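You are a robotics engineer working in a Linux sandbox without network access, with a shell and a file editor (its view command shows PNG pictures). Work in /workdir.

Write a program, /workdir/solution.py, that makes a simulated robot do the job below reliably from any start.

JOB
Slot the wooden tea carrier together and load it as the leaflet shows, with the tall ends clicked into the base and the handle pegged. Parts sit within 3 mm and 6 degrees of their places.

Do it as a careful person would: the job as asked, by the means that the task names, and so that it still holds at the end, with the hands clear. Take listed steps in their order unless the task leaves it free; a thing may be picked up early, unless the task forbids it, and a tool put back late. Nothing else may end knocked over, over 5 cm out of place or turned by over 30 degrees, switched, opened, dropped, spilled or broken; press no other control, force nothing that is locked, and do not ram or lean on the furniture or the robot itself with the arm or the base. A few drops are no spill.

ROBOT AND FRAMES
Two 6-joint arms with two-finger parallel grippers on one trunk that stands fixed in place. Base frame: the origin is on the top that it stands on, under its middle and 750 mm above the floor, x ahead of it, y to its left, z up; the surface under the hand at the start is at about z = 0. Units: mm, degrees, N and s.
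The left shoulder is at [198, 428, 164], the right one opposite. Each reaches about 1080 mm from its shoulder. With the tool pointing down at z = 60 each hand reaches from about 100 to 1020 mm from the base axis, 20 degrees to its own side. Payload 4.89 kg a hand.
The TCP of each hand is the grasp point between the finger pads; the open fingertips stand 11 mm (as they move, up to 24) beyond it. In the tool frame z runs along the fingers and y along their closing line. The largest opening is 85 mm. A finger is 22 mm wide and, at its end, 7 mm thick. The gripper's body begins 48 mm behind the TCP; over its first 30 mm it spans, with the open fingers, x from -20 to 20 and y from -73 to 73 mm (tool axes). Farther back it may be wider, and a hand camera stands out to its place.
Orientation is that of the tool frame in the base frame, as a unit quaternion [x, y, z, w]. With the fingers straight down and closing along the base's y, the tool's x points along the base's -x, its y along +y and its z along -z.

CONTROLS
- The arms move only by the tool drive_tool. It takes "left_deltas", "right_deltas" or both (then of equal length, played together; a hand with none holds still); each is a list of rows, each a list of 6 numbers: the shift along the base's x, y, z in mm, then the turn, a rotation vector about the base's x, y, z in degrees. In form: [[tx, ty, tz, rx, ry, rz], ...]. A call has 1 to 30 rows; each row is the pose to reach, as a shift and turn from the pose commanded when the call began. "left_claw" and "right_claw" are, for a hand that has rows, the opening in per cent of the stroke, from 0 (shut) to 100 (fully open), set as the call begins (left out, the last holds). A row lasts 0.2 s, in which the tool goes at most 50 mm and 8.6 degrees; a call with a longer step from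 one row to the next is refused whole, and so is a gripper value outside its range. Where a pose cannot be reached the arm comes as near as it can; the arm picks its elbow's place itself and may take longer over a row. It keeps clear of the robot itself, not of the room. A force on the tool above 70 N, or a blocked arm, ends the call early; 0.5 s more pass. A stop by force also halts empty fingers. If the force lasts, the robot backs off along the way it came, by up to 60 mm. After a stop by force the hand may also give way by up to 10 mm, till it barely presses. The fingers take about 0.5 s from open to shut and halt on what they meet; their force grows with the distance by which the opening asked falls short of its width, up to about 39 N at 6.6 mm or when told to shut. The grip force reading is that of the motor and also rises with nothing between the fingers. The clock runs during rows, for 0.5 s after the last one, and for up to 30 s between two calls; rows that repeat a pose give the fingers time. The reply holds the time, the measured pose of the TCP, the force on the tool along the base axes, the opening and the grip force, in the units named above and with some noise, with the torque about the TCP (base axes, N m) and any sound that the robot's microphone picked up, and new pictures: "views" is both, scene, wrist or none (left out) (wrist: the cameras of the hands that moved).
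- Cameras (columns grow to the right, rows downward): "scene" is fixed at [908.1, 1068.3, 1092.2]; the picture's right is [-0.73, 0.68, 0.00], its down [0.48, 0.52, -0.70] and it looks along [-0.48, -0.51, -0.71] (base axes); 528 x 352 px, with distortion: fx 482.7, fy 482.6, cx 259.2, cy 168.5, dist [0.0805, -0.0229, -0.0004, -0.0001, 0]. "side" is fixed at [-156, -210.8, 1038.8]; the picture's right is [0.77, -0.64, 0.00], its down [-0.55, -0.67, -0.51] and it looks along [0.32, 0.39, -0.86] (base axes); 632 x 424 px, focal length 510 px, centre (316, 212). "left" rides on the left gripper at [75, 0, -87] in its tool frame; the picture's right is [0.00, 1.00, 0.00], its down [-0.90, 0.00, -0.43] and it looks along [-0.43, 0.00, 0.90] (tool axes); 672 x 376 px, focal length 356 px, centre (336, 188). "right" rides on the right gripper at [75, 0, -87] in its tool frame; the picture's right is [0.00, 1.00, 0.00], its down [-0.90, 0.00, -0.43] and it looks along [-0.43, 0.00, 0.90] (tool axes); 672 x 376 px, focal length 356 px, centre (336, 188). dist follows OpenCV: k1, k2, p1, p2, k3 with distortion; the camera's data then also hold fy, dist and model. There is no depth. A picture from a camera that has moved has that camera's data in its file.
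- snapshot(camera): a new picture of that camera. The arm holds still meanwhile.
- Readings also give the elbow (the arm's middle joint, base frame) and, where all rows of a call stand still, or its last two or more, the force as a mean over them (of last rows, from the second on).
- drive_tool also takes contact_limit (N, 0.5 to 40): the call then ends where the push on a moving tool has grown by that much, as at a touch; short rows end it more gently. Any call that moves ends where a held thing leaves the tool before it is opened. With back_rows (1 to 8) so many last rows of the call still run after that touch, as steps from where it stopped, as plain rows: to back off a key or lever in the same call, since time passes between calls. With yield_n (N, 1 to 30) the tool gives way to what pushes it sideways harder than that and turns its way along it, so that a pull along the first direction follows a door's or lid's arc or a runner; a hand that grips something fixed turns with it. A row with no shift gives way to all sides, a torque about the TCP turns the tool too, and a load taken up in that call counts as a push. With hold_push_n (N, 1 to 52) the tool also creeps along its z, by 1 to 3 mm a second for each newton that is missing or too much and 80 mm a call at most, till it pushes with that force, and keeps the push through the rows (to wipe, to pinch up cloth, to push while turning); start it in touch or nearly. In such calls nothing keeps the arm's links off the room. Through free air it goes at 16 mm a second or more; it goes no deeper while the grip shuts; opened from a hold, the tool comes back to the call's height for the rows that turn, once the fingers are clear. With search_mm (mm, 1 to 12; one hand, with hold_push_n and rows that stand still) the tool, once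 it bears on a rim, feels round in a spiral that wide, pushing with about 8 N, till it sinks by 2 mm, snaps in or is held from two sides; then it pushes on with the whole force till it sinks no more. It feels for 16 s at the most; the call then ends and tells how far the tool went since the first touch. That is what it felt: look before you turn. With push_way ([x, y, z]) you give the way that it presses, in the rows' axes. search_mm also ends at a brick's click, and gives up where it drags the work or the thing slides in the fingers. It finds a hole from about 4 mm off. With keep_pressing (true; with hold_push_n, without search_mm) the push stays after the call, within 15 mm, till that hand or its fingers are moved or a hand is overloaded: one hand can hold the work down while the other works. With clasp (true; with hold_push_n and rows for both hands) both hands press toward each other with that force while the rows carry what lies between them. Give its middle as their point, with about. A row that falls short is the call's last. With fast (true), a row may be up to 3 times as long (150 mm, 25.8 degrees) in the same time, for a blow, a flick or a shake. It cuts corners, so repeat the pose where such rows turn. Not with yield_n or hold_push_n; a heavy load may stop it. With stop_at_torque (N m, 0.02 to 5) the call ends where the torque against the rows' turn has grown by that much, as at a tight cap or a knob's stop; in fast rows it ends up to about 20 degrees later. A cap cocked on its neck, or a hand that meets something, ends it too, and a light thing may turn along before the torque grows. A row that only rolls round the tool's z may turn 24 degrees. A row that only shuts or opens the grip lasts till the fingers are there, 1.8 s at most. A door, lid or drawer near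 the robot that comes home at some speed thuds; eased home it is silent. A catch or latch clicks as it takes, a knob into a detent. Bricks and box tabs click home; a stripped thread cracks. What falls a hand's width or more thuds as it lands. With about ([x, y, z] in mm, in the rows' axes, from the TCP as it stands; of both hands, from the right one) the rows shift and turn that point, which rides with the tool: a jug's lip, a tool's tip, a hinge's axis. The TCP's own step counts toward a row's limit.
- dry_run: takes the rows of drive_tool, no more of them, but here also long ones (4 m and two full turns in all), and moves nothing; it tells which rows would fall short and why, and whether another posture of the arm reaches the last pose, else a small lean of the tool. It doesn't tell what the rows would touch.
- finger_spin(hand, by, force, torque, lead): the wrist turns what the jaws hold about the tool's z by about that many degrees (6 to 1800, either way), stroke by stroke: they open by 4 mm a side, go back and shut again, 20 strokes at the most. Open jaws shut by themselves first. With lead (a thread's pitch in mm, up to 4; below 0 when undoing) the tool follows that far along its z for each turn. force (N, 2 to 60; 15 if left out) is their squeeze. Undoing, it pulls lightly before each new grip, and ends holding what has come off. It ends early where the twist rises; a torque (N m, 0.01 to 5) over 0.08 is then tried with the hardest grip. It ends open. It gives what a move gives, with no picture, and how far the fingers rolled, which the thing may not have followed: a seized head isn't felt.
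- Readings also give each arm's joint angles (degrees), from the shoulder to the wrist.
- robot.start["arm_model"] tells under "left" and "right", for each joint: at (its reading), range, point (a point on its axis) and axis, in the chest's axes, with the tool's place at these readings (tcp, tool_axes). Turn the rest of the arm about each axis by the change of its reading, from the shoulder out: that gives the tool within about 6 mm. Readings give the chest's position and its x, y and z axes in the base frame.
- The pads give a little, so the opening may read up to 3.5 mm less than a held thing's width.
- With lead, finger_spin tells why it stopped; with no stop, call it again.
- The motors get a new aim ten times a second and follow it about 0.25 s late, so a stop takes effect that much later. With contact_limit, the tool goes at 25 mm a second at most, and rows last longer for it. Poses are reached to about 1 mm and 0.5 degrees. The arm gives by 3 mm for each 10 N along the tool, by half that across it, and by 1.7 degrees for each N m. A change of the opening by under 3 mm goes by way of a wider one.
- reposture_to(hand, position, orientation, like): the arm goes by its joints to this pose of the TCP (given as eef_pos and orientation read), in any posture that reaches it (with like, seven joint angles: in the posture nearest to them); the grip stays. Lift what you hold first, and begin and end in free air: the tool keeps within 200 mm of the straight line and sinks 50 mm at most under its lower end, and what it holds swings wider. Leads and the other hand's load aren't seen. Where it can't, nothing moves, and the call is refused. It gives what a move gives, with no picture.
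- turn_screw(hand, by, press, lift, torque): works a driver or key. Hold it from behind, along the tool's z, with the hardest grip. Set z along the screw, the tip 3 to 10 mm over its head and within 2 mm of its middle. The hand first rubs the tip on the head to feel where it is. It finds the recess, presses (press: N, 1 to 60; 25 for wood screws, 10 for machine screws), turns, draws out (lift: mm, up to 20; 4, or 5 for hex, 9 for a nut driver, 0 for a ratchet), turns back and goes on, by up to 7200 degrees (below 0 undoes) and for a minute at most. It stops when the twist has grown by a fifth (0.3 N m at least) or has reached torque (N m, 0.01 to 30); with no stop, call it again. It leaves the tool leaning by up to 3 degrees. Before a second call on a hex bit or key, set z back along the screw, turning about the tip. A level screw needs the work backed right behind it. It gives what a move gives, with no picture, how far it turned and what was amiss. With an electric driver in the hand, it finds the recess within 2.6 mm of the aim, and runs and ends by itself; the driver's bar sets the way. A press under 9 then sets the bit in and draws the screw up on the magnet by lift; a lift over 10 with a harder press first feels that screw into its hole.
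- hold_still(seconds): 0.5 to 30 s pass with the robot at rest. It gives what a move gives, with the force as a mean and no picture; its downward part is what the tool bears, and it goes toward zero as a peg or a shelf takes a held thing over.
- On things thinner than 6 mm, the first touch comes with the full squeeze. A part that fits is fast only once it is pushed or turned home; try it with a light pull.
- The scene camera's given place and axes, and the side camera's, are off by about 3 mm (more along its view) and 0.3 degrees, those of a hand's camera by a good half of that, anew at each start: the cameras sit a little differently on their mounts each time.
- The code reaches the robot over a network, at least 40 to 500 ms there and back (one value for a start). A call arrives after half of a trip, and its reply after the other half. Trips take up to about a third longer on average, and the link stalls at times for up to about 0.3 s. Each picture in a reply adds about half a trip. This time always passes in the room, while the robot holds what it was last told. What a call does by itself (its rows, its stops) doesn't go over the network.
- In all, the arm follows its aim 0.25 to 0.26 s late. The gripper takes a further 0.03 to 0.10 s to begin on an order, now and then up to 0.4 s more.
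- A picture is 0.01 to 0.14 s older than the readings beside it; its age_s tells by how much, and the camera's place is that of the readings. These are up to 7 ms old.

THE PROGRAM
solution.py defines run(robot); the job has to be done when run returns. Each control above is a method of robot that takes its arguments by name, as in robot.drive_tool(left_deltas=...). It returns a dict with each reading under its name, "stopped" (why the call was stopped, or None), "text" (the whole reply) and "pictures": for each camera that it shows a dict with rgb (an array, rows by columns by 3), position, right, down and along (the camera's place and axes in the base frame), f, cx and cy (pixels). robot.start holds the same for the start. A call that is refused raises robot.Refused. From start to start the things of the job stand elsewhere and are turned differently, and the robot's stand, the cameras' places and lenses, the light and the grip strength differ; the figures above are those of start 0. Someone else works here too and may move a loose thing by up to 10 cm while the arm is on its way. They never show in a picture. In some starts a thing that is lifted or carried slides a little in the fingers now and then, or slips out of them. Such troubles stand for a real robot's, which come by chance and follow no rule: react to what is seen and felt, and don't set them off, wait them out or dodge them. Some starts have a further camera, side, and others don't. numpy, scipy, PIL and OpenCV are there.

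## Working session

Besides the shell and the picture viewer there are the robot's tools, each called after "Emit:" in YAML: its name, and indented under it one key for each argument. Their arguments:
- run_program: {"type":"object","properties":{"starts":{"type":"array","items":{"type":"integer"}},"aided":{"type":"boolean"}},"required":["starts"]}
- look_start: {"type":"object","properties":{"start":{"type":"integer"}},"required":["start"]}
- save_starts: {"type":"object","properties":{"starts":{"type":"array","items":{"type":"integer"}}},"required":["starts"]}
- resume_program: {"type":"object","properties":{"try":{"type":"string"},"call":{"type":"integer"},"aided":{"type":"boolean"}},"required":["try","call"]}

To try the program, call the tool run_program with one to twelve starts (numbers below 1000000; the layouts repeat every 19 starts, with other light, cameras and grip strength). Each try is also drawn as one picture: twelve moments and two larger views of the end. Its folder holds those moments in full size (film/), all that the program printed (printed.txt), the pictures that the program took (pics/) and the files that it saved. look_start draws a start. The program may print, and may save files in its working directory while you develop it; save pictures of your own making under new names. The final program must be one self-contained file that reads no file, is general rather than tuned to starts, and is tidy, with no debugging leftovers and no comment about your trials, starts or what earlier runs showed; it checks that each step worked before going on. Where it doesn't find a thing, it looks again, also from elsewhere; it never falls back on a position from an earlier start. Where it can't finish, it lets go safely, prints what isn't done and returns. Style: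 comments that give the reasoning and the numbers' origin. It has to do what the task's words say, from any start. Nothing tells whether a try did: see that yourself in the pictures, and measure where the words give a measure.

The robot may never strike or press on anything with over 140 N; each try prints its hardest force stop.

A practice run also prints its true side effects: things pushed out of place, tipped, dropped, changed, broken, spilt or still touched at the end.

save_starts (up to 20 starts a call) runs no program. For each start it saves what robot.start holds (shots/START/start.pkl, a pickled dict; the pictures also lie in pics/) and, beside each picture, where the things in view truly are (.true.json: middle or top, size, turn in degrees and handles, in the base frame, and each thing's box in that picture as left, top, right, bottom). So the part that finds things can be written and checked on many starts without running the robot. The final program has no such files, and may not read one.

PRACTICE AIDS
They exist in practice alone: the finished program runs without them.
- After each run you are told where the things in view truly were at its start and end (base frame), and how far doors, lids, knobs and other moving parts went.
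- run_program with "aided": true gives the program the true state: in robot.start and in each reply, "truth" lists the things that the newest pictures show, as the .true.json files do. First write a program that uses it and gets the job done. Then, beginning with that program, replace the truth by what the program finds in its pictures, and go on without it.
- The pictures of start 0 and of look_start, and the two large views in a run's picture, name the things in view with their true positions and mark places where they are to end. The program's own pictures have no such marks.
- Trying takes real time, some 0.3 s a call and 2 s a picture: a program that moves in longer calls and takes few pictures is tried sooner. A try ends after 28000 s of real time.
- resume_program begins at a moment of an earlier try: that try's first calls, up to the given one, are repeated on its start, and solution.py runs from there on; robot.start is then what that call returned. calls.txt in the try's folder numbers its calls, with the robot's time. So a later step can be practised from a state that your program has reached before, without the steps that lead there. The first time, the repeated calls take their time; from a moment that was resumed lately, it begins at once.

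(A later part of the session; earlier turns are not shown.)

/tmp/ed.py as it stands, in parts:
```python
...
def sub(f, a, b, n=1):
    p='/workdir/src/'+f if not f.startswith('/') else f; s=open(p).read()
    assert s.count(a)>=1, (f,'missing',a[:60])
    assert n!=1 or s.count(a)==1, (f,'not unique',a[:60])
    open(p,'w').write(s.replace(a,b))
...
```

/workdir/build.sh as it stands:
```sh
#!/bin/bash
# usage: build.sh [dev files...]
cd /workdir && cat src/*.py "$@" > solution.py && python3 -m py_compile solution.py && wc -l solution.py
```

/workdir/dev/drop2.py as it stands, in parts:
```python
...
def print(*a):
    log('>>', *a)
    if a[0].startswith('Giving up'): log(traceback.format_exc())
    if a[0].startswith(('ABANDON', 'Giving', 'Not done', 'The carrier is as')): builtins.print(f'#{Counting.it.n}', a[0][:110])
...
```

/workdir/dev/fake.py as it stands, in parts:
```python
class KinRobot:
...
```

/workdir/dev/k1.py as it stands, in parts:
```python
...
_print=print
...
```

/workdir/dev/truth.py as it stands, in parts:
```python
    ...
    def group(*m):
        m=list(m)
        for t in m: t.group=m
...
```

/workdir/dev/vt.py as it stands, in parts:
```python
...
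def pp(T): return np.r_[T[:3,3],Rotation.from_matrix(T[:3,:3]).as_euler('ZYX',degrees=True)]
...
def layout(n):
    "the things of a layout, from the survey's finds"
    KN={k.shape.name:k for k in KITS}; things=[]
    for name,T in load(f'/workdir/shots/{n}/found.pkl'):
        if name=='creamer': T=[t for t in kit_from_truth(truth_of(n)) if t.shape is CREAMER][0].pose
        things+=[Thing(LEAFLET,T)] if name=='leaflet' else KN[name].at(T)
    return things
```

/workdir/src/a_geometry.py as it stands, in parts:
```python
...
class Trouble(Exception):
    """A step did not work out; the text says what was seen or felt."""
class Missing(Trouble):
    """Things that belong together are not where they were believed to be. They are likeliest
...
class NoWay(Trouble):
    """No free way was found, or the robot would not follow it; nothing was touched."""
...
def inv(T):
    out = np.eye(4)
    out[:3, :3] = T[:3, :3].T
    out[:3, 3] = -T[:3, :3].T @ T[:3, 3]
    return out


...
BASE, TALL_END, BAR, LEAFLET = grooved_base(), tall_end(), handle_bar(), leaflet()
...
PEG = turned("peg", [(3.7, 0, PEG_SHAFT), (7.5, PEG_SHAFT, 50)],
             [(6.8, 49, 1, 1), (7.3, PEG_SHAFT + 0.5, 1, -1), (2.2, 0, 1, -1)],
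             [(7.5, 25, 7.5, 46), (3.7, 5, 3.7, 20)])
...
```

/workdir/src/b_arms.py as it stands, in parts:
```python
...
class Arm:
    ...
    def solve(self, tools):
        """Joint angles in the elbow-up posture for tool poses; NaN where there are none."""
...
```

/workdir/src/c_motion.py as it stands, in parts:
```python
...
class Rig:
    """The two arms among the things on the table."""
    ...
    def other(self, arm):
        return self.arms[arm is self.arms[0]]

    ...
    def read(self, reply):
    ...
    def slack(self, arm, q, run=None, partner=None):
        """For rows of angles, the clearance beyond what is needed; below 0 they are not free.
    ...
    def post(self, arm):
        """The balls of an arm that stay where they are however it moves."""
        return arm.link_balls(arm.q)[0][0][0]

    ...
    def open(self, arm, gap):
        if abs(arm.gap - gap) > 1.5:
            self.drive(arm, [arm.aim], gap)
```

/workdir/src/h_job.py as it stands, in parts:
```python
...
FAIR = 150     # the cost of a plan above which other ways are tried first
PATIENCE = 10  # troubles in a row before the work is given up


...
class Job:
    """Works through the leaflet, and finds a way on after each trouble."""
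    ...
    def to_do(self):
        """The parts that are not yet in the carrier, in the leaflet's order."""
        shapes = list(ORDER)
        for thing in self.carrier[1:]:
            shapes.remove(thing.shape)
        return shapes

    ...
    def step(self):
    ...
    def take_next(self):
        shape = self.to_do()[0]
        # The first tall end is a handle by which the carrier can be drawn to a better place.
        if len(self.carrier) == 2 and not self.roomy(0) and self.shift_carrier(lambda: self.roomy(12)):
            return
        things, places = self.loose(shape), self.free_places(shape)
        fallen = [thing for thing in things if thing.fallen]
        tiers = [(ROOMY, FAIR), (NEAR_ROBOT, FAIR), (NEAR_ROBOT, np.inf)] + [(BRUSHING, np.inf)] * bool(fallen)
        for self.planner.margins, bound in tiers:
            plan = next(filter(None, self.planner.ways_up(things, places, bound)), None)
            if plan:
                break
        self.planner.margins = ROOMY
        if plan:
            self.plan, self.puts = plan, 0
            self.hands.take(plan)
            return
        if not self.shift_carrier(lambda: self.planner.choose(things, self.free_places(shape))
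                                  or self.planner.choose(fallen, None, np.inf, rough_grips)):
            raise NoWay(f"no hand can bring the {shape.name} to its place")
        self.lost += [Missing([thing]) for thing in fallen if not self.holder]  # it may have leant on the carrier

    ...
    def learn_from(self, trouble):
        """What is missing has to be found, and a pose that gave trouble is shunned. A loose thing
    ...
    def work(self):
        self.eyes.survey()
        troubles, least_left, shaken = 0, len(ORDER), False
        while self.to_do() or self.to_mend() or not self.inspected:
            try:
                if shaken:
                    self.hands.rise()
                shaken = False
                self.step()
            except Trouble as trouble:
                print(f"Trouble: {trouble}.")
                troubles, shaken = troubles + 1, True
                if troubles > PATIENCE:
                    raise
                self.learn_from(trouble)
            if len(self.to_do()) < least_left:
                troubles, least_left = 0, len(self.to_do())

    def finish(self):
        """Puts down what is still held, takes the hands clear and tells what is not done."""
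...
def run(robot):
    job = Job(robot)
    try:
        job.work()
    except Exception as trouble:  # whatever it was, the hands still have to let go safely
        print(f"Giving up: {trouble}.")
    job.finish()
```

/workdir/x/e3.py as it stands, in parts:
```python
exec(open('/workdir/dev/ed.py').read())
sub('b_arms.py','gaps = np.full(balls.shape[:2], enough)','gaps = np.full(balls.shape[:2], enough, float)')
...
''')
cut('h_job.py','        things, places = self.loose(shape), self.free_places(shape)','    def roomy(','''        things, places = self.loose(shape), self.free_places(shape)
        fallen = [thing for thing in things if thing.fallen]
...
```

```bash
cd /workdir; sed -n '/^class Trouble/,/^def /p' src/a_geometry.py src/b_arms.py | head -50; sleep 500; cat /tmp/k8?.txt | cut -c1-200
```

```text
class Trouble(Exception):
    """A step did not work out; the text says what was seen or felt."""


class Missing(Trouble):
    """Things that belong together are not where they were believed to be. They are likeliest
    to be in `region`: near there, or near the places that they have passed."""

    def __init__(self, group, text=None, passed=()):
        super().__init__(text or f"the {group[0].name} is not where it was")
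        self.group = group
        self.region = around([group[0].middle, *passed], 150)  # people move things by up to 100


class NoWay(Trouble):
    """No free way was found, or the robot would not follow it; nothing was touched."""


# ---------------------------------------------------------------------------------------------
# Poses
# ---------------------------------------------------------------------------------------------

def pose(x=0.0, y=0.0, z=0.0, yaw=0.0, pitch=0.0, roll=0.0):
0 0 34s 
1 1 30s 
2 2 33s 
3 3 34s 
4 4 32s 
5 5 38s 
6 6 34s 
7 7 33s 
8 8 38s cre:l30>T tal:l>[ 50. -87.   0.]
9 9 82s <<Trouble: no free way for the left hand to [-129.  126.  190.].>>
10 10 40s 
11 11 33s tal:r>[ 91. -36. -25.]
12 12 30s 
13 13 58s tal:l>[-20. -27. -12.]
14 14 44s 
60 3 37s 
61 4 32s 
62 5 30s 
63 6 33s 
64 7 34s 
65 8 45s cre:l>T tal:l>[ 50. -87.   0.]
66 9 104s <<Trouble: no free way for the left hand to [-127.  125.  190.].>> <<Trouble: no free way for the left hand to [-127.  125.  190.].>>
67 10 34s 
68 11 35s tal:r>[ 86. -34. -40.]
69 12 32s 
70 13 55s tal:l>[-20. -27. -12.]
71 14 42s 
72 15 33s 
73 16 34s tal:l>[13.  7.  0.]
```

```bash
cd /workdir; python3 - <<'E'
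exec(open('/workdir/dev/ed.py').read())
sub('h_job.py','''            raise NoWay(f"no hand can bring the {shape.name} to its place")
''','''            raise Missing((fallen or things)[0].group, f"no hand can bring the {shape.name} to its place as it is seen")
''')
sub('h_job.py','''PATIENCE = 10  # troubles in a row before the work is given up
''','''PATIENCE = 10  # troubles in a row before the work is given up; six steps in vain count as one
''')
sub('h_job.py','''                self.step()
            except Trouble as trouble:
                print(f"Trouble: {trouble}.")
                troubles, shaken = troubles + 1, True
                if troubles > PATIENCE:
                    raise
                self.learn_from(trouble)
            if len(self.to_do()) < least_left:
                troubles, least_left = 0, len(self.to_do())
''','''                self.step()
                troubles += 1 / 6
            except Trouble as trouble:
                print(f"Trouble: {trouble}.")
                troubles, shaken = troubles + 1, True
                self.learn_from(trouble)
            if len(self.to_do()) < least_left:
                troubles, least_left = 0, len(self.to_do())
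            if troubles > PATIENCE:
                raise Trouble("the work does not get on")
''')
sub('h_job.py','PATIENCE = 10 ','PATIENCE = 14 ')
E
sleep 560; cat /tmp/k8?.txt | cut -c1-200 | awk 'NF>3' | tail -22; cat /tmp/k8?.txt | wc -l
```

```text
8 8 38s cre:l30>T tal:l>[ 50. -87.   0.]
9 9 82s <<Trouble: no free way for the left hand to [-129.  126.  190.].>>
11 11 33s tal:r>[ 91. -36. -25.]
13 13 58s tal:l>[-20. -27. -12.]
16 16 36s tal:l>[13.  7.  0.]
17 17 41s sug:r45>T
27 8 57s tal:l>[-33. -37.  25.]
28 9 82s <<Trouble: no free way for the left hand to [-127.  125.  190.].>>
65 8 45s cre:l>T tal:l>[ 50. -87.   0.]
66 9 104s <<Trouble: no free way for the left hand to [-127.  125.  190.].>> <<Trouble: no free way for the left hand to [-127.  125.  190.].>>
68 11 35s tal:r>[ 86. -34. -40.]
70 13 55s tal:l>[-20. -27. -12.]
73 16 34s tal:l>[13.  7.  0.]
74 17 45s sug:r45>T
84 8 37s cre:l15>T tal:r>[ 50. -87.   0.]
85 9 104s <<Trouble: no free way for the left hand to [-128.  125.  190.].>> <<Trouble: no free way for the left hand to [-128.  125.  190.].>>
87 11 36s tal:r>[ 86. -34. -40.]
59
```

```bash
cd /workdir; ./build.sh; cat > /tmp/t3.py <<'E'
import sys; __name__='lib'; exec(open('/workdir/dev/k1.py').read())
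n=9; PATIENCE=3
_tr=Rig.travel
def travel(s,arm,target,runs=(),alone=False):
    big=arm.held and arm.held.shape is BAR
    if big: q0=arm.q.copy(); t0=time.time()
    try: _tr(s,arm,target,runs,alone); r='ok'
    except NoWay: r='NO'; raise
    finally:
        if big:
            _print(r,arm.name,'from',q0.round(),'to',arm.solve(target)[0].round(),pp(target).round(),'other',s.other(arm).q.round(),'slack',s.slack(arm,np.array([q0,arm.solve(target)[0]]),partner=s.post(s.other(arm))).round(),f'{time.time()-t0:.0f}s', 'grip',pp(inv(arm.grip)).round())
Rig.travel=travel
_tn=Job.take_next
def tn(s):
    if s.to_do()[0] is PEG: raise Exception('end')
    _tn(s)
Job.take_next=tn
rb=KinRobot(n); out=[]; run(rb); _print(out[7:9])
for t in layout(9):
    if t is t.group[0]: _print(t.name,pp(t.pose)[[0,1,3]].round(),end='; ')
E
python3 /tmp/t3.py
```

```text
3093 solution.py
NO left from [-32.  -7. 120. 113.  90. -33.] to [100. -20. 130. 109.  90. -86.] [-127.  126.  190.   -6.   -0. -180.] other [ 48. -20.  55.  35.  90.  -0.] slack [35. 12.] 34s grip [-137.    0.   22.   -0.    0.  180.]
ok left from [-32.  -7. 120. 113.  90. -33.] to [100. -20. 130. 109.  90. -86.] [-127.  126.  190.   -6.   -0. -180.] other [ 32. -20.  55.  35.  90.   0.] slack [35. 12.] 28s grip [-137.    0.   22.   -0.    0.  180.]
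['han:l', '<<Trouble: no free way for the left hand to [-127.  126.  190.].>>']
leaflet [500.  66.   0.]; base [290.  81. 174.]; end rack [379. 366. 179.]; rail rack [ 411. -208.  -95.]; handle bar [338. 526.  -0.]; bar rack [338. 509.  -1.]; cup [ 193. -100.   -0.]; cup [ 291. -125.   -0.]; cup [ 639. -208.    0.]; cup [ 136. -235.   -0.]; sugar pot [ 223. -316.    0.]; lid [ 78. 227.   0.]; creamer [ 232. -230.   86.]; peg [471. 574.  -0.]; peg [164. 219.  -0.]; 
```

```bash
cd /workdir; pgrep -af k8.py; tail -n 3 /tmp/k8a.txt /tmp/k8b.txt; wc -l src/*.py; ls runs | tail -n 5
```

```text
==> /tmp/k8a.txt <==
29 10 35s 
30 11 47s cup:r>T tal:r>[-86.  34. -40.]
31 12 54s 

==> /tmp/k8b.txt <==
88 12 33s 
89 13 71s tal:l>[-20. -27. -12.]
90 14 68s 
   428 src/a_geometry.py
   209 src/b_arms.py
   367 src/c_motion.py
   284 src/d_vision.py
   418 src/e_find.py
   264 src/f_eyes.py
   423 src/g_plan.py
   700 src/h_job.py
  3093 total
037_start108
037_start109
037_start110
037_start111
037_start112
```

```bash
cd /workdir; pkill -f k8.py; grep -ci fail /tmp/k8a.txt /tmp/k8b.txt; ./build.sh dev/log.py; python -c "import ast;ast.parse(open('solution.py').read())"; wc -l solution.py
```

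```text
/tmp/k8a.txt:0
/tmp/k8b.txt:0
3235 solution.py
3235 solution.py
```

Emit:
run_program:
  starts: [113,114,115,116,117,118,119,120,121,122,123,124]
  aided: true

```text
start 113: the program ran to its end; ended at 1977 s after 1047 calls; force stops 0; side effects: none; picture: runs/038_start113/film.png
truly, at the start (base frame, mm): grooved base middle [295.0, 150.0, 9.0], turned -90.0 degrees; cross board middle [339.0, 409.0, 31.0], turned -93.0 degrees; cross board middle [337.0, 369.0, 31.0], turned -93.0 degrees; centre board middle [305.0, -171.0, 26.0], turned -88.0 degrees; side rail middle [345.0, -169.0, 26.0], turned -88.0 degrees; side rail middle [385.0, -168.0, 26.0], turned -88.0 degrees; handle bar middle [268.0, 563.0, 31.0], turned -2.0 degrees; locking peg middle [167.0, 295.0, 25.0], turned 177.0 degrees; locking peg middle [376.0, 651.0, 25.0], turned 14.0 degrees; flowered tea cup middle [459.0, 107.0, 34.0], turned -13.0 degrees; flowered tea cup middle [200.0, -51.0, 34.0], turned 121.0 degrees; flowered tea cup middle [134.0, 141.0, 34.0], turned 79.0 degrees; flowered tea cup middle [509.0, -169.0, 34.0], turned -53.0 degrees; steel creamer middle [210.0, -242.0, 37.0], turned 66.0 degrees; blue sugar pot middle [52.0, 133.0, 29.0], turned -171.0 degrees; blue pot lid middle [51.0, 241.0, 14.0], turned 1.0 degrees
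truly, at the end (base frame, mm): grooved base middle [305.0, 150.0, 9.0], turned -87.0 degrees; cross board middle [307.0, 112.0, 34.0], turned 93.0 degrees; cross board middle [303.0, 188.0, 34.0], turned 93.0 degrees; centre board middle [305.0, 151.0, 39.0], turned -87.0 degrees; side rail middle [231.0, 147.0, 39.0], turned -87.0 degrees; side rail middle [379.0, 154.0, 39.0], turned -87.0 degrees; handle bar middle [305.0, 149.0, 122.0], turned -87.0 degrees; locking peg middle [311.0, 20.0, 130.0], turned 90.0 degrees; locking peg middle [298.0, 279.0, 130.0], turned 18.0 degrees; flowered tea cup middle [338.0, 228.0, 52.0], turned 34.0 degrees; flowered tea cup middle [345.0, 76.0, 52.0], turned -162.0 degrees; flowered tea cup middle [264.0, 225.0, 52.0], turned 66.0 degrees; flowered tea cup middle [273.0, 73.0, 52.0], turned 24.0 degrees; steel creamer middle [268.0, 148.0, 55.0], turned -89.0 degrees; blue sugar pot middle [342.0, 152.0, 47.0], turned 177.0 degrees; blue pot lid middle [343.0, 152.0, 83.0], turned -11.0 degrees
#277 Trouble: the right hand fell short of [ 141. -211.  642.].
#286 Trouble: the right hand fell short of [ 141. -211.  642.].
#608 Trouble: the handle bar does not go into its place.
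#672 mend handle bar 0.92
#838 Trouble: the cup is not where it was.
#911 mend cup 0.57
#1047 The carrier is assembled and loaded.

start 114: the program ran to its end; ended at 1348 s after 898 calls; force stops 0; side effects: none; picture: runs/038_start114/film.png
truly, at the start (base frame, mm): grooved base middle [302.0, 192.0, 9.0], turned -91.0 degrees; cross board middle [357.0, 466.0, 31.0], turned -101.0 degrees; cross board middle [350.0, 427.0, 31.0], turned -101.0 degrees; centre board middle [400.0, -144.0, 26.0], turned -91.0 degrees; side rail middle [440.0, -145.0, 26.0], turned -91.0 degrees; side rail middle [480.0, -146.0, 26.0], turned -91.0 degrees; handle bar middle [335.0, 623.0, 31.0], turned 0.0 degrees; locking peg middle [192.0, 395.0, 25.0], turned 162.0 degrees; locking peg middle [148.0, 664.0, 25.0], turned -89.0 degrees; flowered tea cup middle [62.0, 114.0, 34.0], turned 114.0 degrees; flowered tea cup middle [150.0, -116.0, 34.0], turned 163.0 degrees; flowered tea cup middle [103.0, 213.0, 34.0], turned 177.0 degrees; flowered tea cup middle [290.0, -8.0, 34.0], turned 3.0 degrees; steel creamer middle [177.0, -272.0, 37.0], turned -113.0 degrees; blue sugar pot middle [311.0, -220.0, 29.0], turned 146.0 degrees; blue pot lid middle [70.0, 561.0, 14.0], turned -144.0 degrees
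truly, at the end (base frame, mm): grooved base middle [294.0, 188.0, 9.0], turned -94.0 degrees; cross board middle [291.0, 150.0, 34.0], turned -94.0 degrees; cross board middle [296.0, 226.0, 34.0], turned -94.0 degrees; centre board middle [294.0, 189.0, 39.0], turned -94.0 degrees; side rail middle [220.0, 192.0, 39.0], turned -94.0 degrees; side rail middle [368.0, 183.0, 39.0], turned -94.0 degrees; handle bar middle [293.0, 187.0, 122.0], turned -94.0 degrees; locking peg middle [302.0, 317.0, 130.0], turned 83.0 degrees; locking peg middle [285.0, 57.0, 130.0], turned 148.0 degrees; flowered tea cup middle [325.0, 110.0, 52.0], turned 53.0 degrees; flowered tea cup middle [261.0, 266.0, 52.0], turned -169.0 degrees; flowered tea cup middle [336.0, 261.0, 52.0], turned 81.0 degrees; flowered tea cup middle [253.0, 114.0, 52.0], turned -22.0 degrees; steel creamer middle [257.0, 189.0, 55.0], turned -94.0 degrees; blue sugar pot middle [332.0, 186.0, 47.0], turned 170.0 degrees; blue pot lid middle [332.0, 185.0, 83.0], turned 167.0 degrees
#665 mend cup 0.56
#724 mend cup 0.81
#898 The carrier is assembled and loaded.

start 115: the program ran to its end; ended at 1406 s after 808 calls; force stops 0; side effects: none; picture: runs/038_start115/film.png
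truly, at the start (base frame, mm): grooved base middle [304.0, -84.0, 9.0], turned -89.0 degrees; cross board middle [304.0, 176.0, 31.0], turned -96.0 degrees; cross board middle [300.0, 136.0, 31.0], turned -96.0 degrees; centre board middle [376.0, -382.0, 26.0], turned -93.0 degrees; side rail middle [416.0, -384.0, 26.0], turned -93.0 degrees; side rail middle [456.0, -386.0, 26.0], turned -93.0 degrees; handle bar middle [405.0, 323.0, 31.0], turned 2.0 degrees; locking peg middle [97.0, 280.0, 25.0], turned 148.0 degrees; locking peg middle [483.0, 101.0, 25.0], turned 111.0 degrees; flowered tea cup middle [226.0, -330.0, 34.0], turned -170.0 degrees; flowered tea cup middle [123.0, -259.0, 34.0], turned 112.0 degrees; flowered tea cup middle [455.0, -109.0, 34.0], turned 154.0 degrees; flowered tea cup middle [550.0, -402.0, 34.0], turned 60.0 degrees; steel creamer middle [135.0, -84.0, 37.0], turned -62.0 degrees; blue sugar pot middle [183.0, -529.0, 29.0], turned -85.0 degrees; blue pot lid middle [19.0, 125.0, 14.0], turned -91.0 degrees
truly, at the end (base frame, mm): grooved base middle [296.0, -86.0, 9.0], turned -88.0 degrees; cross board middle [297.0, -124.0, 34.0], turned -88.0 degrees; cross board middle [295.0, -48.0, 34.0], turned -88.0 degrees; centre board middle [296.0, -86.0, 39.0], turned -88.0 degrees; side rail middle [222.0, -89.0, 39.0], turned -89.0 degrees; side rail middle [370.0, -84.0, 39.0], turned -88.0 degrees; handle bar middle [296.0, -86.0, 122.0], turned -89.0 degrees; locking peg middle [299.0, -216.0, 130.0], turned 120.0 degrees; locking peg middle [292.0, 44.0, 130.0], turned 127.0 degrees; flowered tea cup middle [257.0, -11.0, 52.0], turned -96.0 degrees; flowered tea cup middle [262.0, -163.0, 52.0], turned 128.0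 degrees; flowered tea cup middle [329.0, -9.0, 52.0], turned -163.0 degrees; flowered tea cup middle [333.0, -162.0, 52.0], turned 124.0 degrees; steel creamer middle [259.0, -86.0, 55.0], turned -89.0 degrees; blue sugar pot middle [332.0, -84.0, 47.0], turned -48.0 degrees; blue pot lid middle [332.0, -86.0, 83.0], turned -135.0 degrees
#501 mend cup 0.64
#556 mend cup 1.03
#754 mend lid 0.69
#784 mend handle bar 0.62
#808 The carrier is assembled and loaded.

start 116: the program ran to its end; ended at 1247 s after 761 calls; force stops 0; side effects: none; picture: runs/038_start116/film.png
truly, at the start (base frame, mm): grooved base middle [323.0, 100.0, 9.0], turned -25.0 degrees; cross board middle [355.0, 372.0, 31.0], turned -89.0 degrees; cross board middle [356.0, 332.0, 31.0], turned -89.0 degrees; centre board middle [373.0, -220.0, 26.0], turned -88.0 degrees; side rail middle [413.0, -218.0, 26.0], turned -88.0 degrees; side rail middle [452.0, -217.0, 26.0], turned -88.0 degrees; handle bar middle [330.0, 555.0, 31.0], turned 10.0 degrees; locking peg middle [163.0, 320.0, 25.0], turned 167.0 degrees; locking peg middle [496.0, 349.0, 25.0], turned -51.0 degrees; flowered tea cup middle [96.0, -75.0, 34.0], turned -42.0 degrees; flowered tea cup middle [102.0, 130.0, 34.0], turned -59.0 degrees; flowered tea cup middle [582.0, -254.0, 34.0], turned 132.0 degrees; steel creamer middle [-21.0, -222.0, 37.0], turned -143.0 degrees; blue sugar pot middle [201.0, -333.0, 29.0], turned 59.0 degrees; blue pot lid middle [14.0, 253.0, 14.0], turned 159.0 degrees; tall end board middle [354.0, 412.0, 72.0], turned -89.0 degrees
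truly, at the end (base frame, mm): grooved base middle [322.0, 101.0, 9.0], turned -25.0 degrees; cross board middle [288.0, 117.0, 34.0], turned 155.0 degrees; cross board middle [356.0, 84.0, 34.0], turned 155.0 degrees; centre board middle [322.0, 101.0, 39.0], turned -26.0 degrees; side rail middle [291.0, 34.0, 39.0], turned -25.0 degrees; side rail middle [354.0, 167.0, 39.0], turned -25.0 degrees; handle bar middle [321.0, 101.0, 122.0], turned 154.0 degrees; locking peg middle [204.0, 157.0, 130.0], turned -161.0 degrees; locking peg middle [438.0, 45.0, 130.0], turned -66.0 degrees; flowered tea cup middle [270.0, 166.0, 52.0], turned -82.0 degrees; flowered tea cup middle [375.0, 34.0, 52.0], turned -131.0 degrees; flowered tea cup middle [237.0, 100.0, 52.0], turned -42.0 degrees; flowered tea cup middle [407.0, 102.0, 52.0], turned 140.0 degrees; steel creamer middle [306.0, 67.0, 55.0], turned -26.0 degrees; blue sugar pot middle [337.0, 134.0, 47.0], turned 107.0 degrees; blue pot lid middle [337.0, 134.0, 83.0], turned 29.0 degrees
#353 mend handle bar 0.82
#593 mend cup 0.75
#692 mend creamer 0.75
#761 The carrier is assembled and loaded.

start 117: the program ran to its end; ended at 1217 s after 725 calls; force stops 0; side effects: none; picture: runs/038_start117/film.png
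truly, at the start (base frame, mm): grooved base middle [314.0, 90.0, 9.0], turned -88.0 degrees; cross board middle [358.0, 371.0, 31.0], turned -79.0 degrees; cross board middle [365.0, 332.0, 31.0], turned -79.0 degrees; centre board middle [397.0, -207.0, 26.0], turned -86.0 degrees; side rail middle [437.0, -204.0, 26.0], turned -86.0 degrees; side rail middle [477.0, -201.0, 26.0], turned -86.0 degrees; handle bar middle [429.0, 524.0, 31.0], turned -1.0 degrees; locking peg middle [85.0, 258.0, 25.0], turned 144.0 degrees; locking peg middle [251.0, 613.0, 25.0], turned 105.0 degrees; flowered tea cup middle [223.0, -93.0, 34.0], turned -89.0 degrees; flowered tea cup middle [151.0, 20.0, 34.0], turned -177.0 degrees; flowered tea cup middle [306.0, -295.0, 34.0], turned -7.0 degrees; flowered tea cup middle [89.0, -113.0, 34.0], turned -20.0 degrees; steel creamer middle [275.0, -176.0, 37.0], turned -162.0 degrees; blue sugar pot middle [206.0, -280.0, 29.0], turned 157.0 degrees; blue pot lid middle [126.0, 195.0, 14.0], turned 56.0 degrees
truly, at the end (base frame, mm): grooved base middle [315.0, 87.0, 9.0], turned -89.0 degrees; cross board middle [316.0, 50.0, 34.0], turned 91.0 degrees; cross board middle [314.0, 126.0, 34.0], turned 91.0 degrees; centre board middle [315.0, 88.0, 39.0], turned -89.0 degrees; side rail middle [241.0, 85.0, 39.0], turned -89.0 degrees; side rail middle [389.0, 89.0, 39.0], turned -89.0 degrees; handle bar middle [315.0, 86.0, 122.0], turned -89.0 degrees; locking peg middle [319.0, -45.0, 130.0], turned -170.0 degrees; locking peg middle [312.0, 216.0, 130.0], turned 16.0 degrees; flowered tea cup middle [276.0, 164.0, 52.0], turned -40.0 degrees; flowered tea cup middle [353.0, 12.0, 52.0], turned -162.0 degrees; flowered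 tea cup middle [280.0, 11.0, 52.0], turned 52.0 degrees; flowered tea cup middle [350.0, 164.0, 52.0], turned 0.0 degrees; steel creamer middle [278.0, 88.0, 55.0], turned -88.0 degrees; blue sugar pot middle [352.0, 88.0, 47.0], turned -172.0 degrees; blue pot lid middle [352.0, 88.0, 83.0], turned 73.0 degrees
#593 mend cup 0.63
#725 The carrier is assembled and loaded.

start 118: the program ran to its end; ended at 2065 s after 1165 calls; force stops 0; side effects: none; picture: runs/038_start118/film.png
truly, at the start (base frame, mm): grooved base middle [326.0, 105.0, 9.0], turned -77.0 degrees; cross board middle [337.0, 386.0, 31.0], turned -91.0 degrees; cross board middle [336.0, 346.0, 31.0], turned -91.0 degrees; centre board middle [380.0, -205.0, 26.0], turned -90.0 degrees; side rail middle [420.0, -205.0, 26.0], turned -90.0 degrees; side rail middle [460.0, -205.0, 26.0], turned -90.0 degrees; handle bar middle [299.0, 561.0, 31.0], turned -8.0 degrees; locking peg middle [526.0, 339.0, 25.0], turned -69.0 degrees; locking peg middle [130.0, 168.0, 25.0], turned -147.0 degrees; flowered tea cup middle [177.0, -163.0, 34.0], turned 167.0 degrees; flowered tea cup middle [89.0, 80.0, 34.0], turned 112.0 degrees; flowered tea cup middle [272.0, -168.0, 34.0], turned 19.0 degrees; flowered tea cup middle [261.0, -402.0, 34.0], turned 49.0 degrees; steel creamer middle [177.0, -312.0, 37.0], turned -79.0 degrees; blue sugar pot middle [566.0, -257.0, 29.0], turned 58.0 degrees; blue pot lid middle [15.0, 267.0, 14.0], turned -133.0 degrees
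truly, at the end (base frame, mm): grooved base middle [307.0, 101.0, 9.0], turned -82.0 degrees; cross board middle [312.0, 64.0, 34.0], turned -82.0 degrees; cross board middle [301.0, 139.0, 34.0], turned -82.0 degrees; centre board middle [307.0, 102.0, 39.0], turned -82.0 degrees; side rail middle [233.0, 91.0, 39.0], turned -82.0 degrees; side rail middle [380.0, 112.0, 39.0], turned -82.0 degrees; handle bar middle [307.0, 100.0, 122.0], turned -81.0 degrees; locking peg middle [287.0, 228.0, 130.0], turned -31.0 degrees; locking peg middle [326.0, -28.0, 130.0], turned -123.0 degrees; flowered tea cup middle [355.0, 32.0, 52.0], turned 135.0 degrees; flowered tea cup middle [281.0, 21.0, 52.0], turned 106.0 degrees; flowered tea cup middle [333.0, 181.0, 52.0], turned 38.0 degrees; flowered tea cup middle [259.0, 172.0, 52.0], turned 147.0 degrees; steel creamer middle [269.0, 95.0, 55.0], turned -83.0 degrees; blue sugar pot middle [344.0, 105.0, 47.0], turned 113.0 degrees; blue pot lid middle [343.0, 106.0, 83.0], turned -67.0 degrees
#574 Trouble: the handle bar does not go into its place.
#1132 mend lid 0.77
#1165 The carrier is assembled and loaded.

start 119: the program ran to its end; ended at 1582 s after 1082 calls; force stops 0; side effects: none; picture: runs/038_start119/film.png
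truly, at the start (base frame, mm): grooved base middle [341.0, -7.0, 9.0], turned 83.0 degrees; cross board middle [368.0, 271.0, 31.0], turned -101.0 degrees; cross board middle [360.0, 232.0, 31.0], turned -101.0 degrees; centre board middle [347.0, -313.0, 26.0], turned -86.0 degrees; side rail middle [387.0, -310.0, 26.0], turned -86.0 degrees; side rail middle [427.0, -307.0, 26.0], turned -86.0 degrees; handle bar middle [350.0, 450.0, 31.0], turned 10.0 degrees; locking peg middle [221.0, 275.0, 25.0], turned -125.0 degrees; locking peg middle [134.0, 231.0, 25.0], turned 142.0 degrees; flowered tea cup middle [108.0, -188.0, 34.0], turned 53.0 degrees; flowered tea cup middle [227.0, -320.0, 34.0], turned 66.0 degrees; flowered tea cup middle [107.0, -99.0, 34.0], turned 82.0 degrees; flowered tea cup middle [242.0, -430.0, 34.0], turned -131.0 degrees; steel creamer middle [586.0, -328.0, 37.0], turned 82.0 degrees; blue sugar pot middle [112.0, -301.0, 29.0], turned 178.0 degrees; blue pot lid middle [111.0, 83.0, 14.0], turned -76.0 degrees
truly, at the end (base frame, mm): grooved base middle [340.0, -8.0, 9.0], turned 83.0 degrees; cross board middle [336.0, -46.0, 34.0], turned -97.0 degrees; cross board middle [345.0, 29.0, 34.0], turned -97.0 degrees; centre board middle [340.0, -9.0, 39.0], turned -97.0 degrees; side rail middle [267.0, 1.0, 39.0], turned -97.0 degrees; side rail middle [414.0, -18.0, 39.0], turned -97.0 degrees; handle bar middle [337.0, -34.0, 122.0], turned 83.0 degrees; locking peg middle [388.0, 132.0, 8.0], turned -79.0 degrees; locking peg middle [338.0, 166.0, 7.0], turned 86.0 degrees; flowered tea cup middle [108.0, -188.0, 34.0], turned 53.0 degrees; flowered tea cup middle [227.0, -320.0, 34.0], turned 66.0 degrees; flowered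 tea cup middle [107.0, -99.0, 34.0], turned 82.0 degrees; flowered tea cup middle [242.0, -430.0, 34.0], turned -131.0 degrees; steel creamer middle [586.0, -328.0, 37.0], turned 82.0 degrees; blue sugar pot middle [112.0, -301.0, 29.0], turned 178.0 degrees; blue pot lid middle [111.0, 83.0, 14.0], turned -76.0 degrees
#321 mend tall end 0.00
#497 Trouble: the peg does not go into its place.
#536 Trouble: the peg's top is felt -8 mm off its height.
#713 Trouble: the peg does not go into its place.
#723 Trouble: there is no room to put the peg in as it is held.
#944 Trouble: the peg's top is felt -8 mm off its height.
solution.py:3149: UserWarning: Gimbal lock detected. Setting third angle to zero since it is not possible to uniquely determine all angles.
  f = getattr(cls, name); setattr(cls, name, lambda *a, **k: g(f, *a, **k))
#963 Trouble: the fingers met something on their way to the peg.
#1053 Trouble: the fingers met something on their way to the peg.
#1059 Trouble: no hand can bring the peg to its place as it is seen.
#1082 Trouble: no hand can bring the peg to its place as it is seen.
#1082 Giving up: the work does not get on.
#1082 Not done: peg not in its place, peg not in its place, cup not in its place, cup not in its place, cup not in i

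start 120: the program ran to its end; ended at 1444 s after 733 calls; force stops 0; side effects: none; picture: runs/038_start120/film.png
truly, at the start (base frame, mm): grooved base middle [377.0, -11.0, 9.0], turned 88.0 degrees; cross board middle [371.0, 278.0, 31.0], turned -82.0 degrees; cross board middle [376.0, 239.0, 31.0], turned -82.0 degrees; centre board middle [338.0, -327.0, 26.0], turned -90.0 degrees; side rail middle [378.0, -327.0, 26.0], turned -90.0 degrees; side rail middle [418.0, -327.0, 26.0], turned -90.0 degrees; handle bar middle [325.0, 420.0, 31.0], turned 0.0 degrees; locking peg middle [168.0, 48.0, 25.0], turned -142.0 degrees; locking peg middle [410.0, 492.0, 25.0], turned 170.0 degrees; flowered tea cup middle [9.0, -257.0, 34.0], turned -106.0 degrees; flowered tea cup middle [68.0, -140.0, 34.0], turned -42.0 degrees; flowered tea cup middle [203.0, -69.0, 34.0], turned -94.0 degrees; flowered tea cup middle [236.0, -261.0, 34.0], turned -142.0 degrees; steel creamer middle [126.0, -278.0, 37.0], turned 73.0 degrees; blue sugar pot middle [228.0, -536.0, 29.0], turned 155.0 degrees; blue pot lid middle [108.0, 267.0, 14.0], turned -45.0 degrees
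truly, at the end (base frame, mm): grooved base middle [372.0, -12.0, 9.0], turned 88.0 degrees; cross board middle [370.0, -50.0, 34.0], turned -92.0 degrees; cross board middle [374.0, 26.0, 34.0], turned -92.0 degrees; centre board middle [372.0, -11.0, 39.0], turned -93.0 degrees; side rail middle [298.0, -8.0, 39.0], turned -92.0 degrees; side rail middle [446.0, -15.0, 39.0], turned -92.0 degrees; handle bar middle [372.0, -12.0, 122.0], turned 88.0 degrees; locking peg middle [377.0, 117.0, 130.0], turned -106.0 degrees; locking peg middle [367.0, -143.0, 130.0], turned 130.0 degrees; flowered tea cup middle [338.0, 66.0, 52.0], turned -50.0 degrees; flowered tea cup middle [405.0, -89.0, 52.0], turned -59.0 degrees; flowered tea cup middle [412.0, 62.0, 52.0], turned -83.0 degrees; flowered tea cup middle [332.0, -86.0, 52.0], turned -162.0 degrees; steel creamer middle [335.0, -11.0, 55.0], turned -92.0 degrees; blue sugar pot middle [408.0, -14.0, 47.0], turned 180.0 degrees; blue pot lid middle [409.0, -14.0, 83.0], turned -17.0 degrees
#680 mend lid 0.83
#714 mend handle bar 0.97
#733 The carrier is assembled and loaded.

start 121: the program ran to its end; ended at 1099 s after 646 calls; force stops 0; side effects: none; picture: runs/038_start121/film.png
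truly, at the start (base frame, mm): grooved base middle [295.0, 186.0, 9.0], turned -91.0 degrees; cross board middle [322.0, 469.0, 31.0], turned -99.0 degrees; cross board middle [315.0, 430.0, 31.0], turned -99.0 degrees; centre board middle [392.0, -115.0, 26.0], turned -90.0 degrees; side rail middle [432.0, -115.0, 26.0], turned -90.0 degrees; side rail middle [472.0, -115.0, 26.0], turned -90.0 degrees; handle bar middle [317.0, 616.0, 31.0], turned 0.0 degrees; locking peg middle [256.0, 724.0, 25.0], turned -50.0 degrees; locking peg middle [434.0, 662.0, 25.0], turned -23.0 degrees; flowered tea cup middle [115.0, 134.0, 34.0], turned -180.0 degrees; flowered tea cup middle [460.0, 95.0, 34.0], turned -8.0 degrees; flowered tea cup middle [450.0, 208.0, 34.0], turned -117.0 degrees; flowered tea cup middle [258.0, -10.0, 34.0], turned -118.0 degrees; steel creamer middle [116.0, -202.0, 37.0], turned 141.0 degrees; blue sugar pot middle [311.0, -228.0, 29.0], turned -29.0 degrees; blue pot lid middle [144.0, 256.0, 14.0], turned 98.0 degrees
truly, at the end (base frame, mm): grooved base middle [297.0, 184.0, 9.0], turned -91.0 degrees; cross board middle [298.0, 222.0, 34.0], turned -91.0 degrees; cross board middle [297.0, 146.0, 34.0], turned -91.0 degrees; centre board middle [297.0, 184.0, 39.0], turned -91.0 degrees; side rail middle [223.0, 185.0, 39.0], turned -91.0 degrees; side rail middle [372.0, 182.0, 39.0], turned -91.0 degrees; handle bar middle [297.0, 183.0, 122.0], turned -91.0 degrees; locking peg middle [298.0, 312.0, 130.0], turned -157.0 degrees; locking peg middle [296.0, 53.0, 130.0], turned -46.0 degrees; flowered tea cup middle [336.0, 259.0, 52.0], turned -168.0 degrees; flowered tea cup middle [333.0, 108.0, 52.0], turned 38.0 degrees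; flowered tea cup middle [260.0, 108.0, 52.0], turned 179.0 degrees; flowered tea cup middle [262.0, 261.0, 52.0], turned -118.0 degrees; steel creamer middle [260.0, 184.0, 55.0], turned -91.0 degrees; blue sugar pot middle [335.0, 183.0, 47.0], turned 2.0 degrees; blue pot lid middle [336.0, 183.0, 83.0], turned 157.0 degrees
#646 The carrier is assembled and loaded.

start 122: the program ran to its end; ended at 1492 s after 851 calls; force stops 0; side effects: none; picture: runs/038_start122/film.png
truly, at the start (base frame, mm): grooved base middle [179.0, 215.0, 9.0], turned 178.0 degrees; cross board middle [345.0, 475.0, 31.0], turned -90.0 degrees; cross board middle [345.0, 435.0, 31.0], turned -90.0 degrees; centre board middle [378.0, -152.0, 26.0], turned -89.0 degrees; side rail middle [418.0, -151.0, 26.0], turned -89.0 degrees; side rail middle [458.0, -150.0, 26.0], turned -89.0 degrees; handle bar middle [392.0, 656.0, 31.0], turned -1.0 degrees; locking peg middle [218.0, 370.0, 25.0], turned -175.0 degrees; locking peg middle [495.0, 562.0, 7.0], turned 3.0 degrees; flowered tea cup middle [370.0, 92.0, 34.0], turned -152.0 degrees; flowered tea cup middle [296.0, -143.0, 34.0], turned -90.0 degrees; flowered tea cup middle [165.0, -67.0, 34.0], turned -44.0 degrees; flowered tea cup middle [563.0, -85.0, 34.0], turned 73.0 degrees; steel creamer middle [114.0, 35.0, 37.0], turned -170.0 degrees; blue sugar pot middle [202.0, -236.0, 29.0], turned 46.0 degrees; blue pot lid middle [378.0, 311.0, 14.0], turned -53.0 degrees
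truly, at the end (base frame, mm): grooved base middle [94.0, 174.0, 9.0], turned 178.0 degrees; cross board middle [132.0, 173.0, 34.0], turned 178.0 degrees; cross board middle [56.0, 175.0, 34.0], turned 178.0 degrees; centre board middle [94.0, 174.0, 39.0], turned -2.0 degrees; side rail middle [92.0, 100.0, 39.0], turned -2.0 degrees; side rail middle [96.0, 248.0, 39.0], turned -2.0 degrees; handle bar middle [95.0, 175.0, 122.0], turned 178.0 degrees; locking peg middle [-35.0, 178.0, 130.0], turned -175.0 degrees; locking peg middle [252.0, 336.0, 8.0], turned 173.0 degrees; flowered tea cup middle [169.0, 135.0, 52.0], turned 160.0 degrees; flowered tea cup middle [17.0, 140.0, 52.0], turned -33.0 degrees; flowered tea cup middle [18.0, 214.0, 52.0], turned -46.0 degrees; flowered tea cup middle [172.0, 209.0, 52.0], turned 61.0 degrees; steel creamer middle [92.0, 136.0, 55.0], turned -3.0 degrees; blue sugar pot middle [94.0, 212.0, 47.0], turned 28.0 degrees; blue pot lid middle [95.0, 212.0, 83.0], turned -84.0 degrees
solution.py:3149: UserWarning: Gimbal lock detected. Setting third angle to zero since it is not possible to uniquely determine all angles.
  f = getattr(cls, name); setattr(cls, name, lambda *a, **k: g(f, *a, **k))
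#113 The carrier is drawn to where the arms have room.
#420 Trouble: the fingers shut to 0 mm on the peg, not to 15.
#433 Trouble: the peg is not where it was.
#586 mend cup 0.71
#832 mend handle bar 0.67
#851 The carrier is assembled and loaded.

start 123: the program ran to its end; ended at 1337 s after 759 calls; force stops 0; side effects: none; picture: runs/038_start123/film.png
truly, at the start (base frame, mm): grooved base middle [293.0, 81.0, 9.0], turned -6.0 degrees; cross board middle [381.0, 387.0, 31.0], turned -91.0 degrees; cross board middle [380.0, 347.0, 31.0], turned -91.0 degrees; centre board middle [372.0, -206.0, 26.0], turned -95.0 degrees; side rail middle [412.0, -209.0, 26.0], turned -95.0 degrees; side rail middle [451.0, -213.0, 26.0], turned -95.0 degrees; handle bar middle [340.0, 527.0, 31.0], turned -1.0 degrees; locking peg middle [166.0, 220.0, 25.0], turned -71.0 degrees; locking peg middle [473.0, 575.0, 25.0], turned 99.0 degrees; flowered tea cup middle [194.0, -100.0, 34.0], turned 99.0 degrees; flowered tea cup middle [137.0, -236.0, 34.0], turned 69.0 degrees; flowered tea cup middle [291.0, -123.0, 34.0], turned -4.0 degrees; flowered tea cup middle [638.0, -206.0, 34.0], turned -180.0 degrees; steel creamer middle [232.0, -230.0, 37.0], turned 176.0 degrees; blue sugar pot middle [225.0, -318.0, 29.0], turned -85.0 degrees; blue pot lid middle [79.0, 228.0, 14.0], turned -24.0 degrees
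truly, at the end (base frame, mm): grooved base middle [289.0, 81.0, 9.0], turned -6.0 degrees; cross board middle [327.0, 77.0, 34.0], turned 174.0 degrees; cross board middle [252.0, 86.0, 34.0], turned 174.0 degrees; centre board middle [290.0, 81.0, 39.0], turned 174.0 degrees; side rail middle [282.0, 8.0, 39.0], turned -6.0 degrees; side rail middle [297.0, 155.0, 39.0], turned -6.0 degrees; handle bar middle [291.0, 81.0, 122.0], turned 174.0 degrees; locking peg middle [420.0, 67.0, 130.0], turned 178.0 degrees; locking peg middle [162.0, 95.0, 130.0], turned 17.0 degrees; flowered tea cup middle [369.0, 110.0, 52.0], turned 153.0 degrees; flowered tea cup middle [210.0, 54.0, 52.0], turned 69.0 degrees; flowered tea cup middle [218.0, 126.0, 52.0], turned -69.0 degrees; flowered tea cup middle [360.0, 37.0, 52.0], turned -111.0 degrees; steel creamer middle [287.0, 45.0, 55.0], turned -7.0 degrees; blue sugar pot middle [294.0, 118.0, 47.0], turned -36.0 degrees; blue pot lid middle [294.0, 118.0, 83.0], turned 134.0 degrees
#169 Trouble: the centre board slipped out of the right hand.
#213 The centre board is handed over.
#455 Trouble: there is no room to put the cup in as it is held.
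#519 Trouble: the cup is not where it was.
#599 mend cup 1.98
#656 mend sugar pot 0.77
#759 The carrier is assembled and loaded.

start 124: the program ran to its end; ended at 1681 s after 865 calls; force stops 0; side effects: none; picture: runs/038_start124/film.png
truly, at the start (base frame, mm): grooved base middle [295.0, 200.0, 9.0], turned -90.0 degrees; cross board middle [324.0, 464.0, 31.0], turned -82.0 degrees; cross board middle [329.0, 424.0, 31.0], turned -82.0 degrees; centre board middle [382.0, -97.0, 26.0], turned -83.0 degrees; side rail middle [422.0, -92.0, 26.0], turned -83.0 degrees; side rail middle [462.0, -87.0, 26.0], turned -83.0 degrees; handle bar middle [337.0, 619.0, 31.0], turned 0.0 degrees; locking peg middle [246.0, 710.0, 25.0], turned 108.0 degrees; locking peg middle [296.0, 684.0, 25.0], turned -20.0 degrees; flowered tea cup middle [82.0, 86.0, 34.0], turned -173.0 degrees; flowered tea cup middle [104.0, -72.0, 34.0], turned -58.0 degrees; flowered tea cup middle [79.0, 189.0, 34.0], turned 166.0 degrees; flowered tea cup middle [284.0, -63.0, 34.0], turned 18.0 degrees; steel creamer middle [142.0, -210.0, 37.0], turned 103.0 degrees; blue sugar pot middle [443.0, 185.0, 29.0], turned -17.0 degrees; blue pot lid middle [64.0, 303.0, 14.0], turned 79.0 degrees
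truly, at the end (base frame, mm): grooved base middle [288.0, 198.0, 9.0], turned -90.0 degrees; cross board middle [287.0, 160.0, 34.0], turned -90.0 degrees; cross board middle [288.0, 236.0, 34.0], turned -90.0 degrees; centre board middle [288.0, 198.0, 39.0], turned -90.0 degrees; side rail middle [213.0, 199.0, 39.0], turned -90.0 degrees; side rail middle [362.0, 198.0, 39.0], turned -90.0 degrees; handle bar middle [287.0, 197.0, 122.0], turned -90.0 degrees; locking peg middle [286.0, 67.0, 130.0], turned 33.0 degrees; locking peg middle [287.0, 327.0, 130.0], turned -45.0 degrees; flowered tea cup middle [324.0, 121.0, 52.0], turned -142.0 degrees; flowered tea cup middle [250.0, 122.0, 52.0], turned 148.0 degrees; flowered tea cup middle [325.0, 274.0, 52.0], turned -136.0 degrees; flowered tea cup middle [251.0, 274.0, 52.0], turned 14.0 degrees; steel creamer middle [250.0, 199.0, 55.0], turned -89.0 degrees; blue sugar pot middle [323.0, 197.0, 47.0], turned -39.0 degrees; blue pot lid middle [324.0, 198.0, 83.0], turned 23.0 degrees
#334 mend handle bar 0.75
#432 Trouble: the cup slipped out of the left hand.
#624 mend sugar pot 0.85
#649 mend sugar pot 0.86
#688 Trouble: the creamer slipped out of the left hand.
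#770 mend creamer 0.81
#803 Trouble: the lid slipped out of the left hand.
#865 The carrier is assembled and loaded.
```

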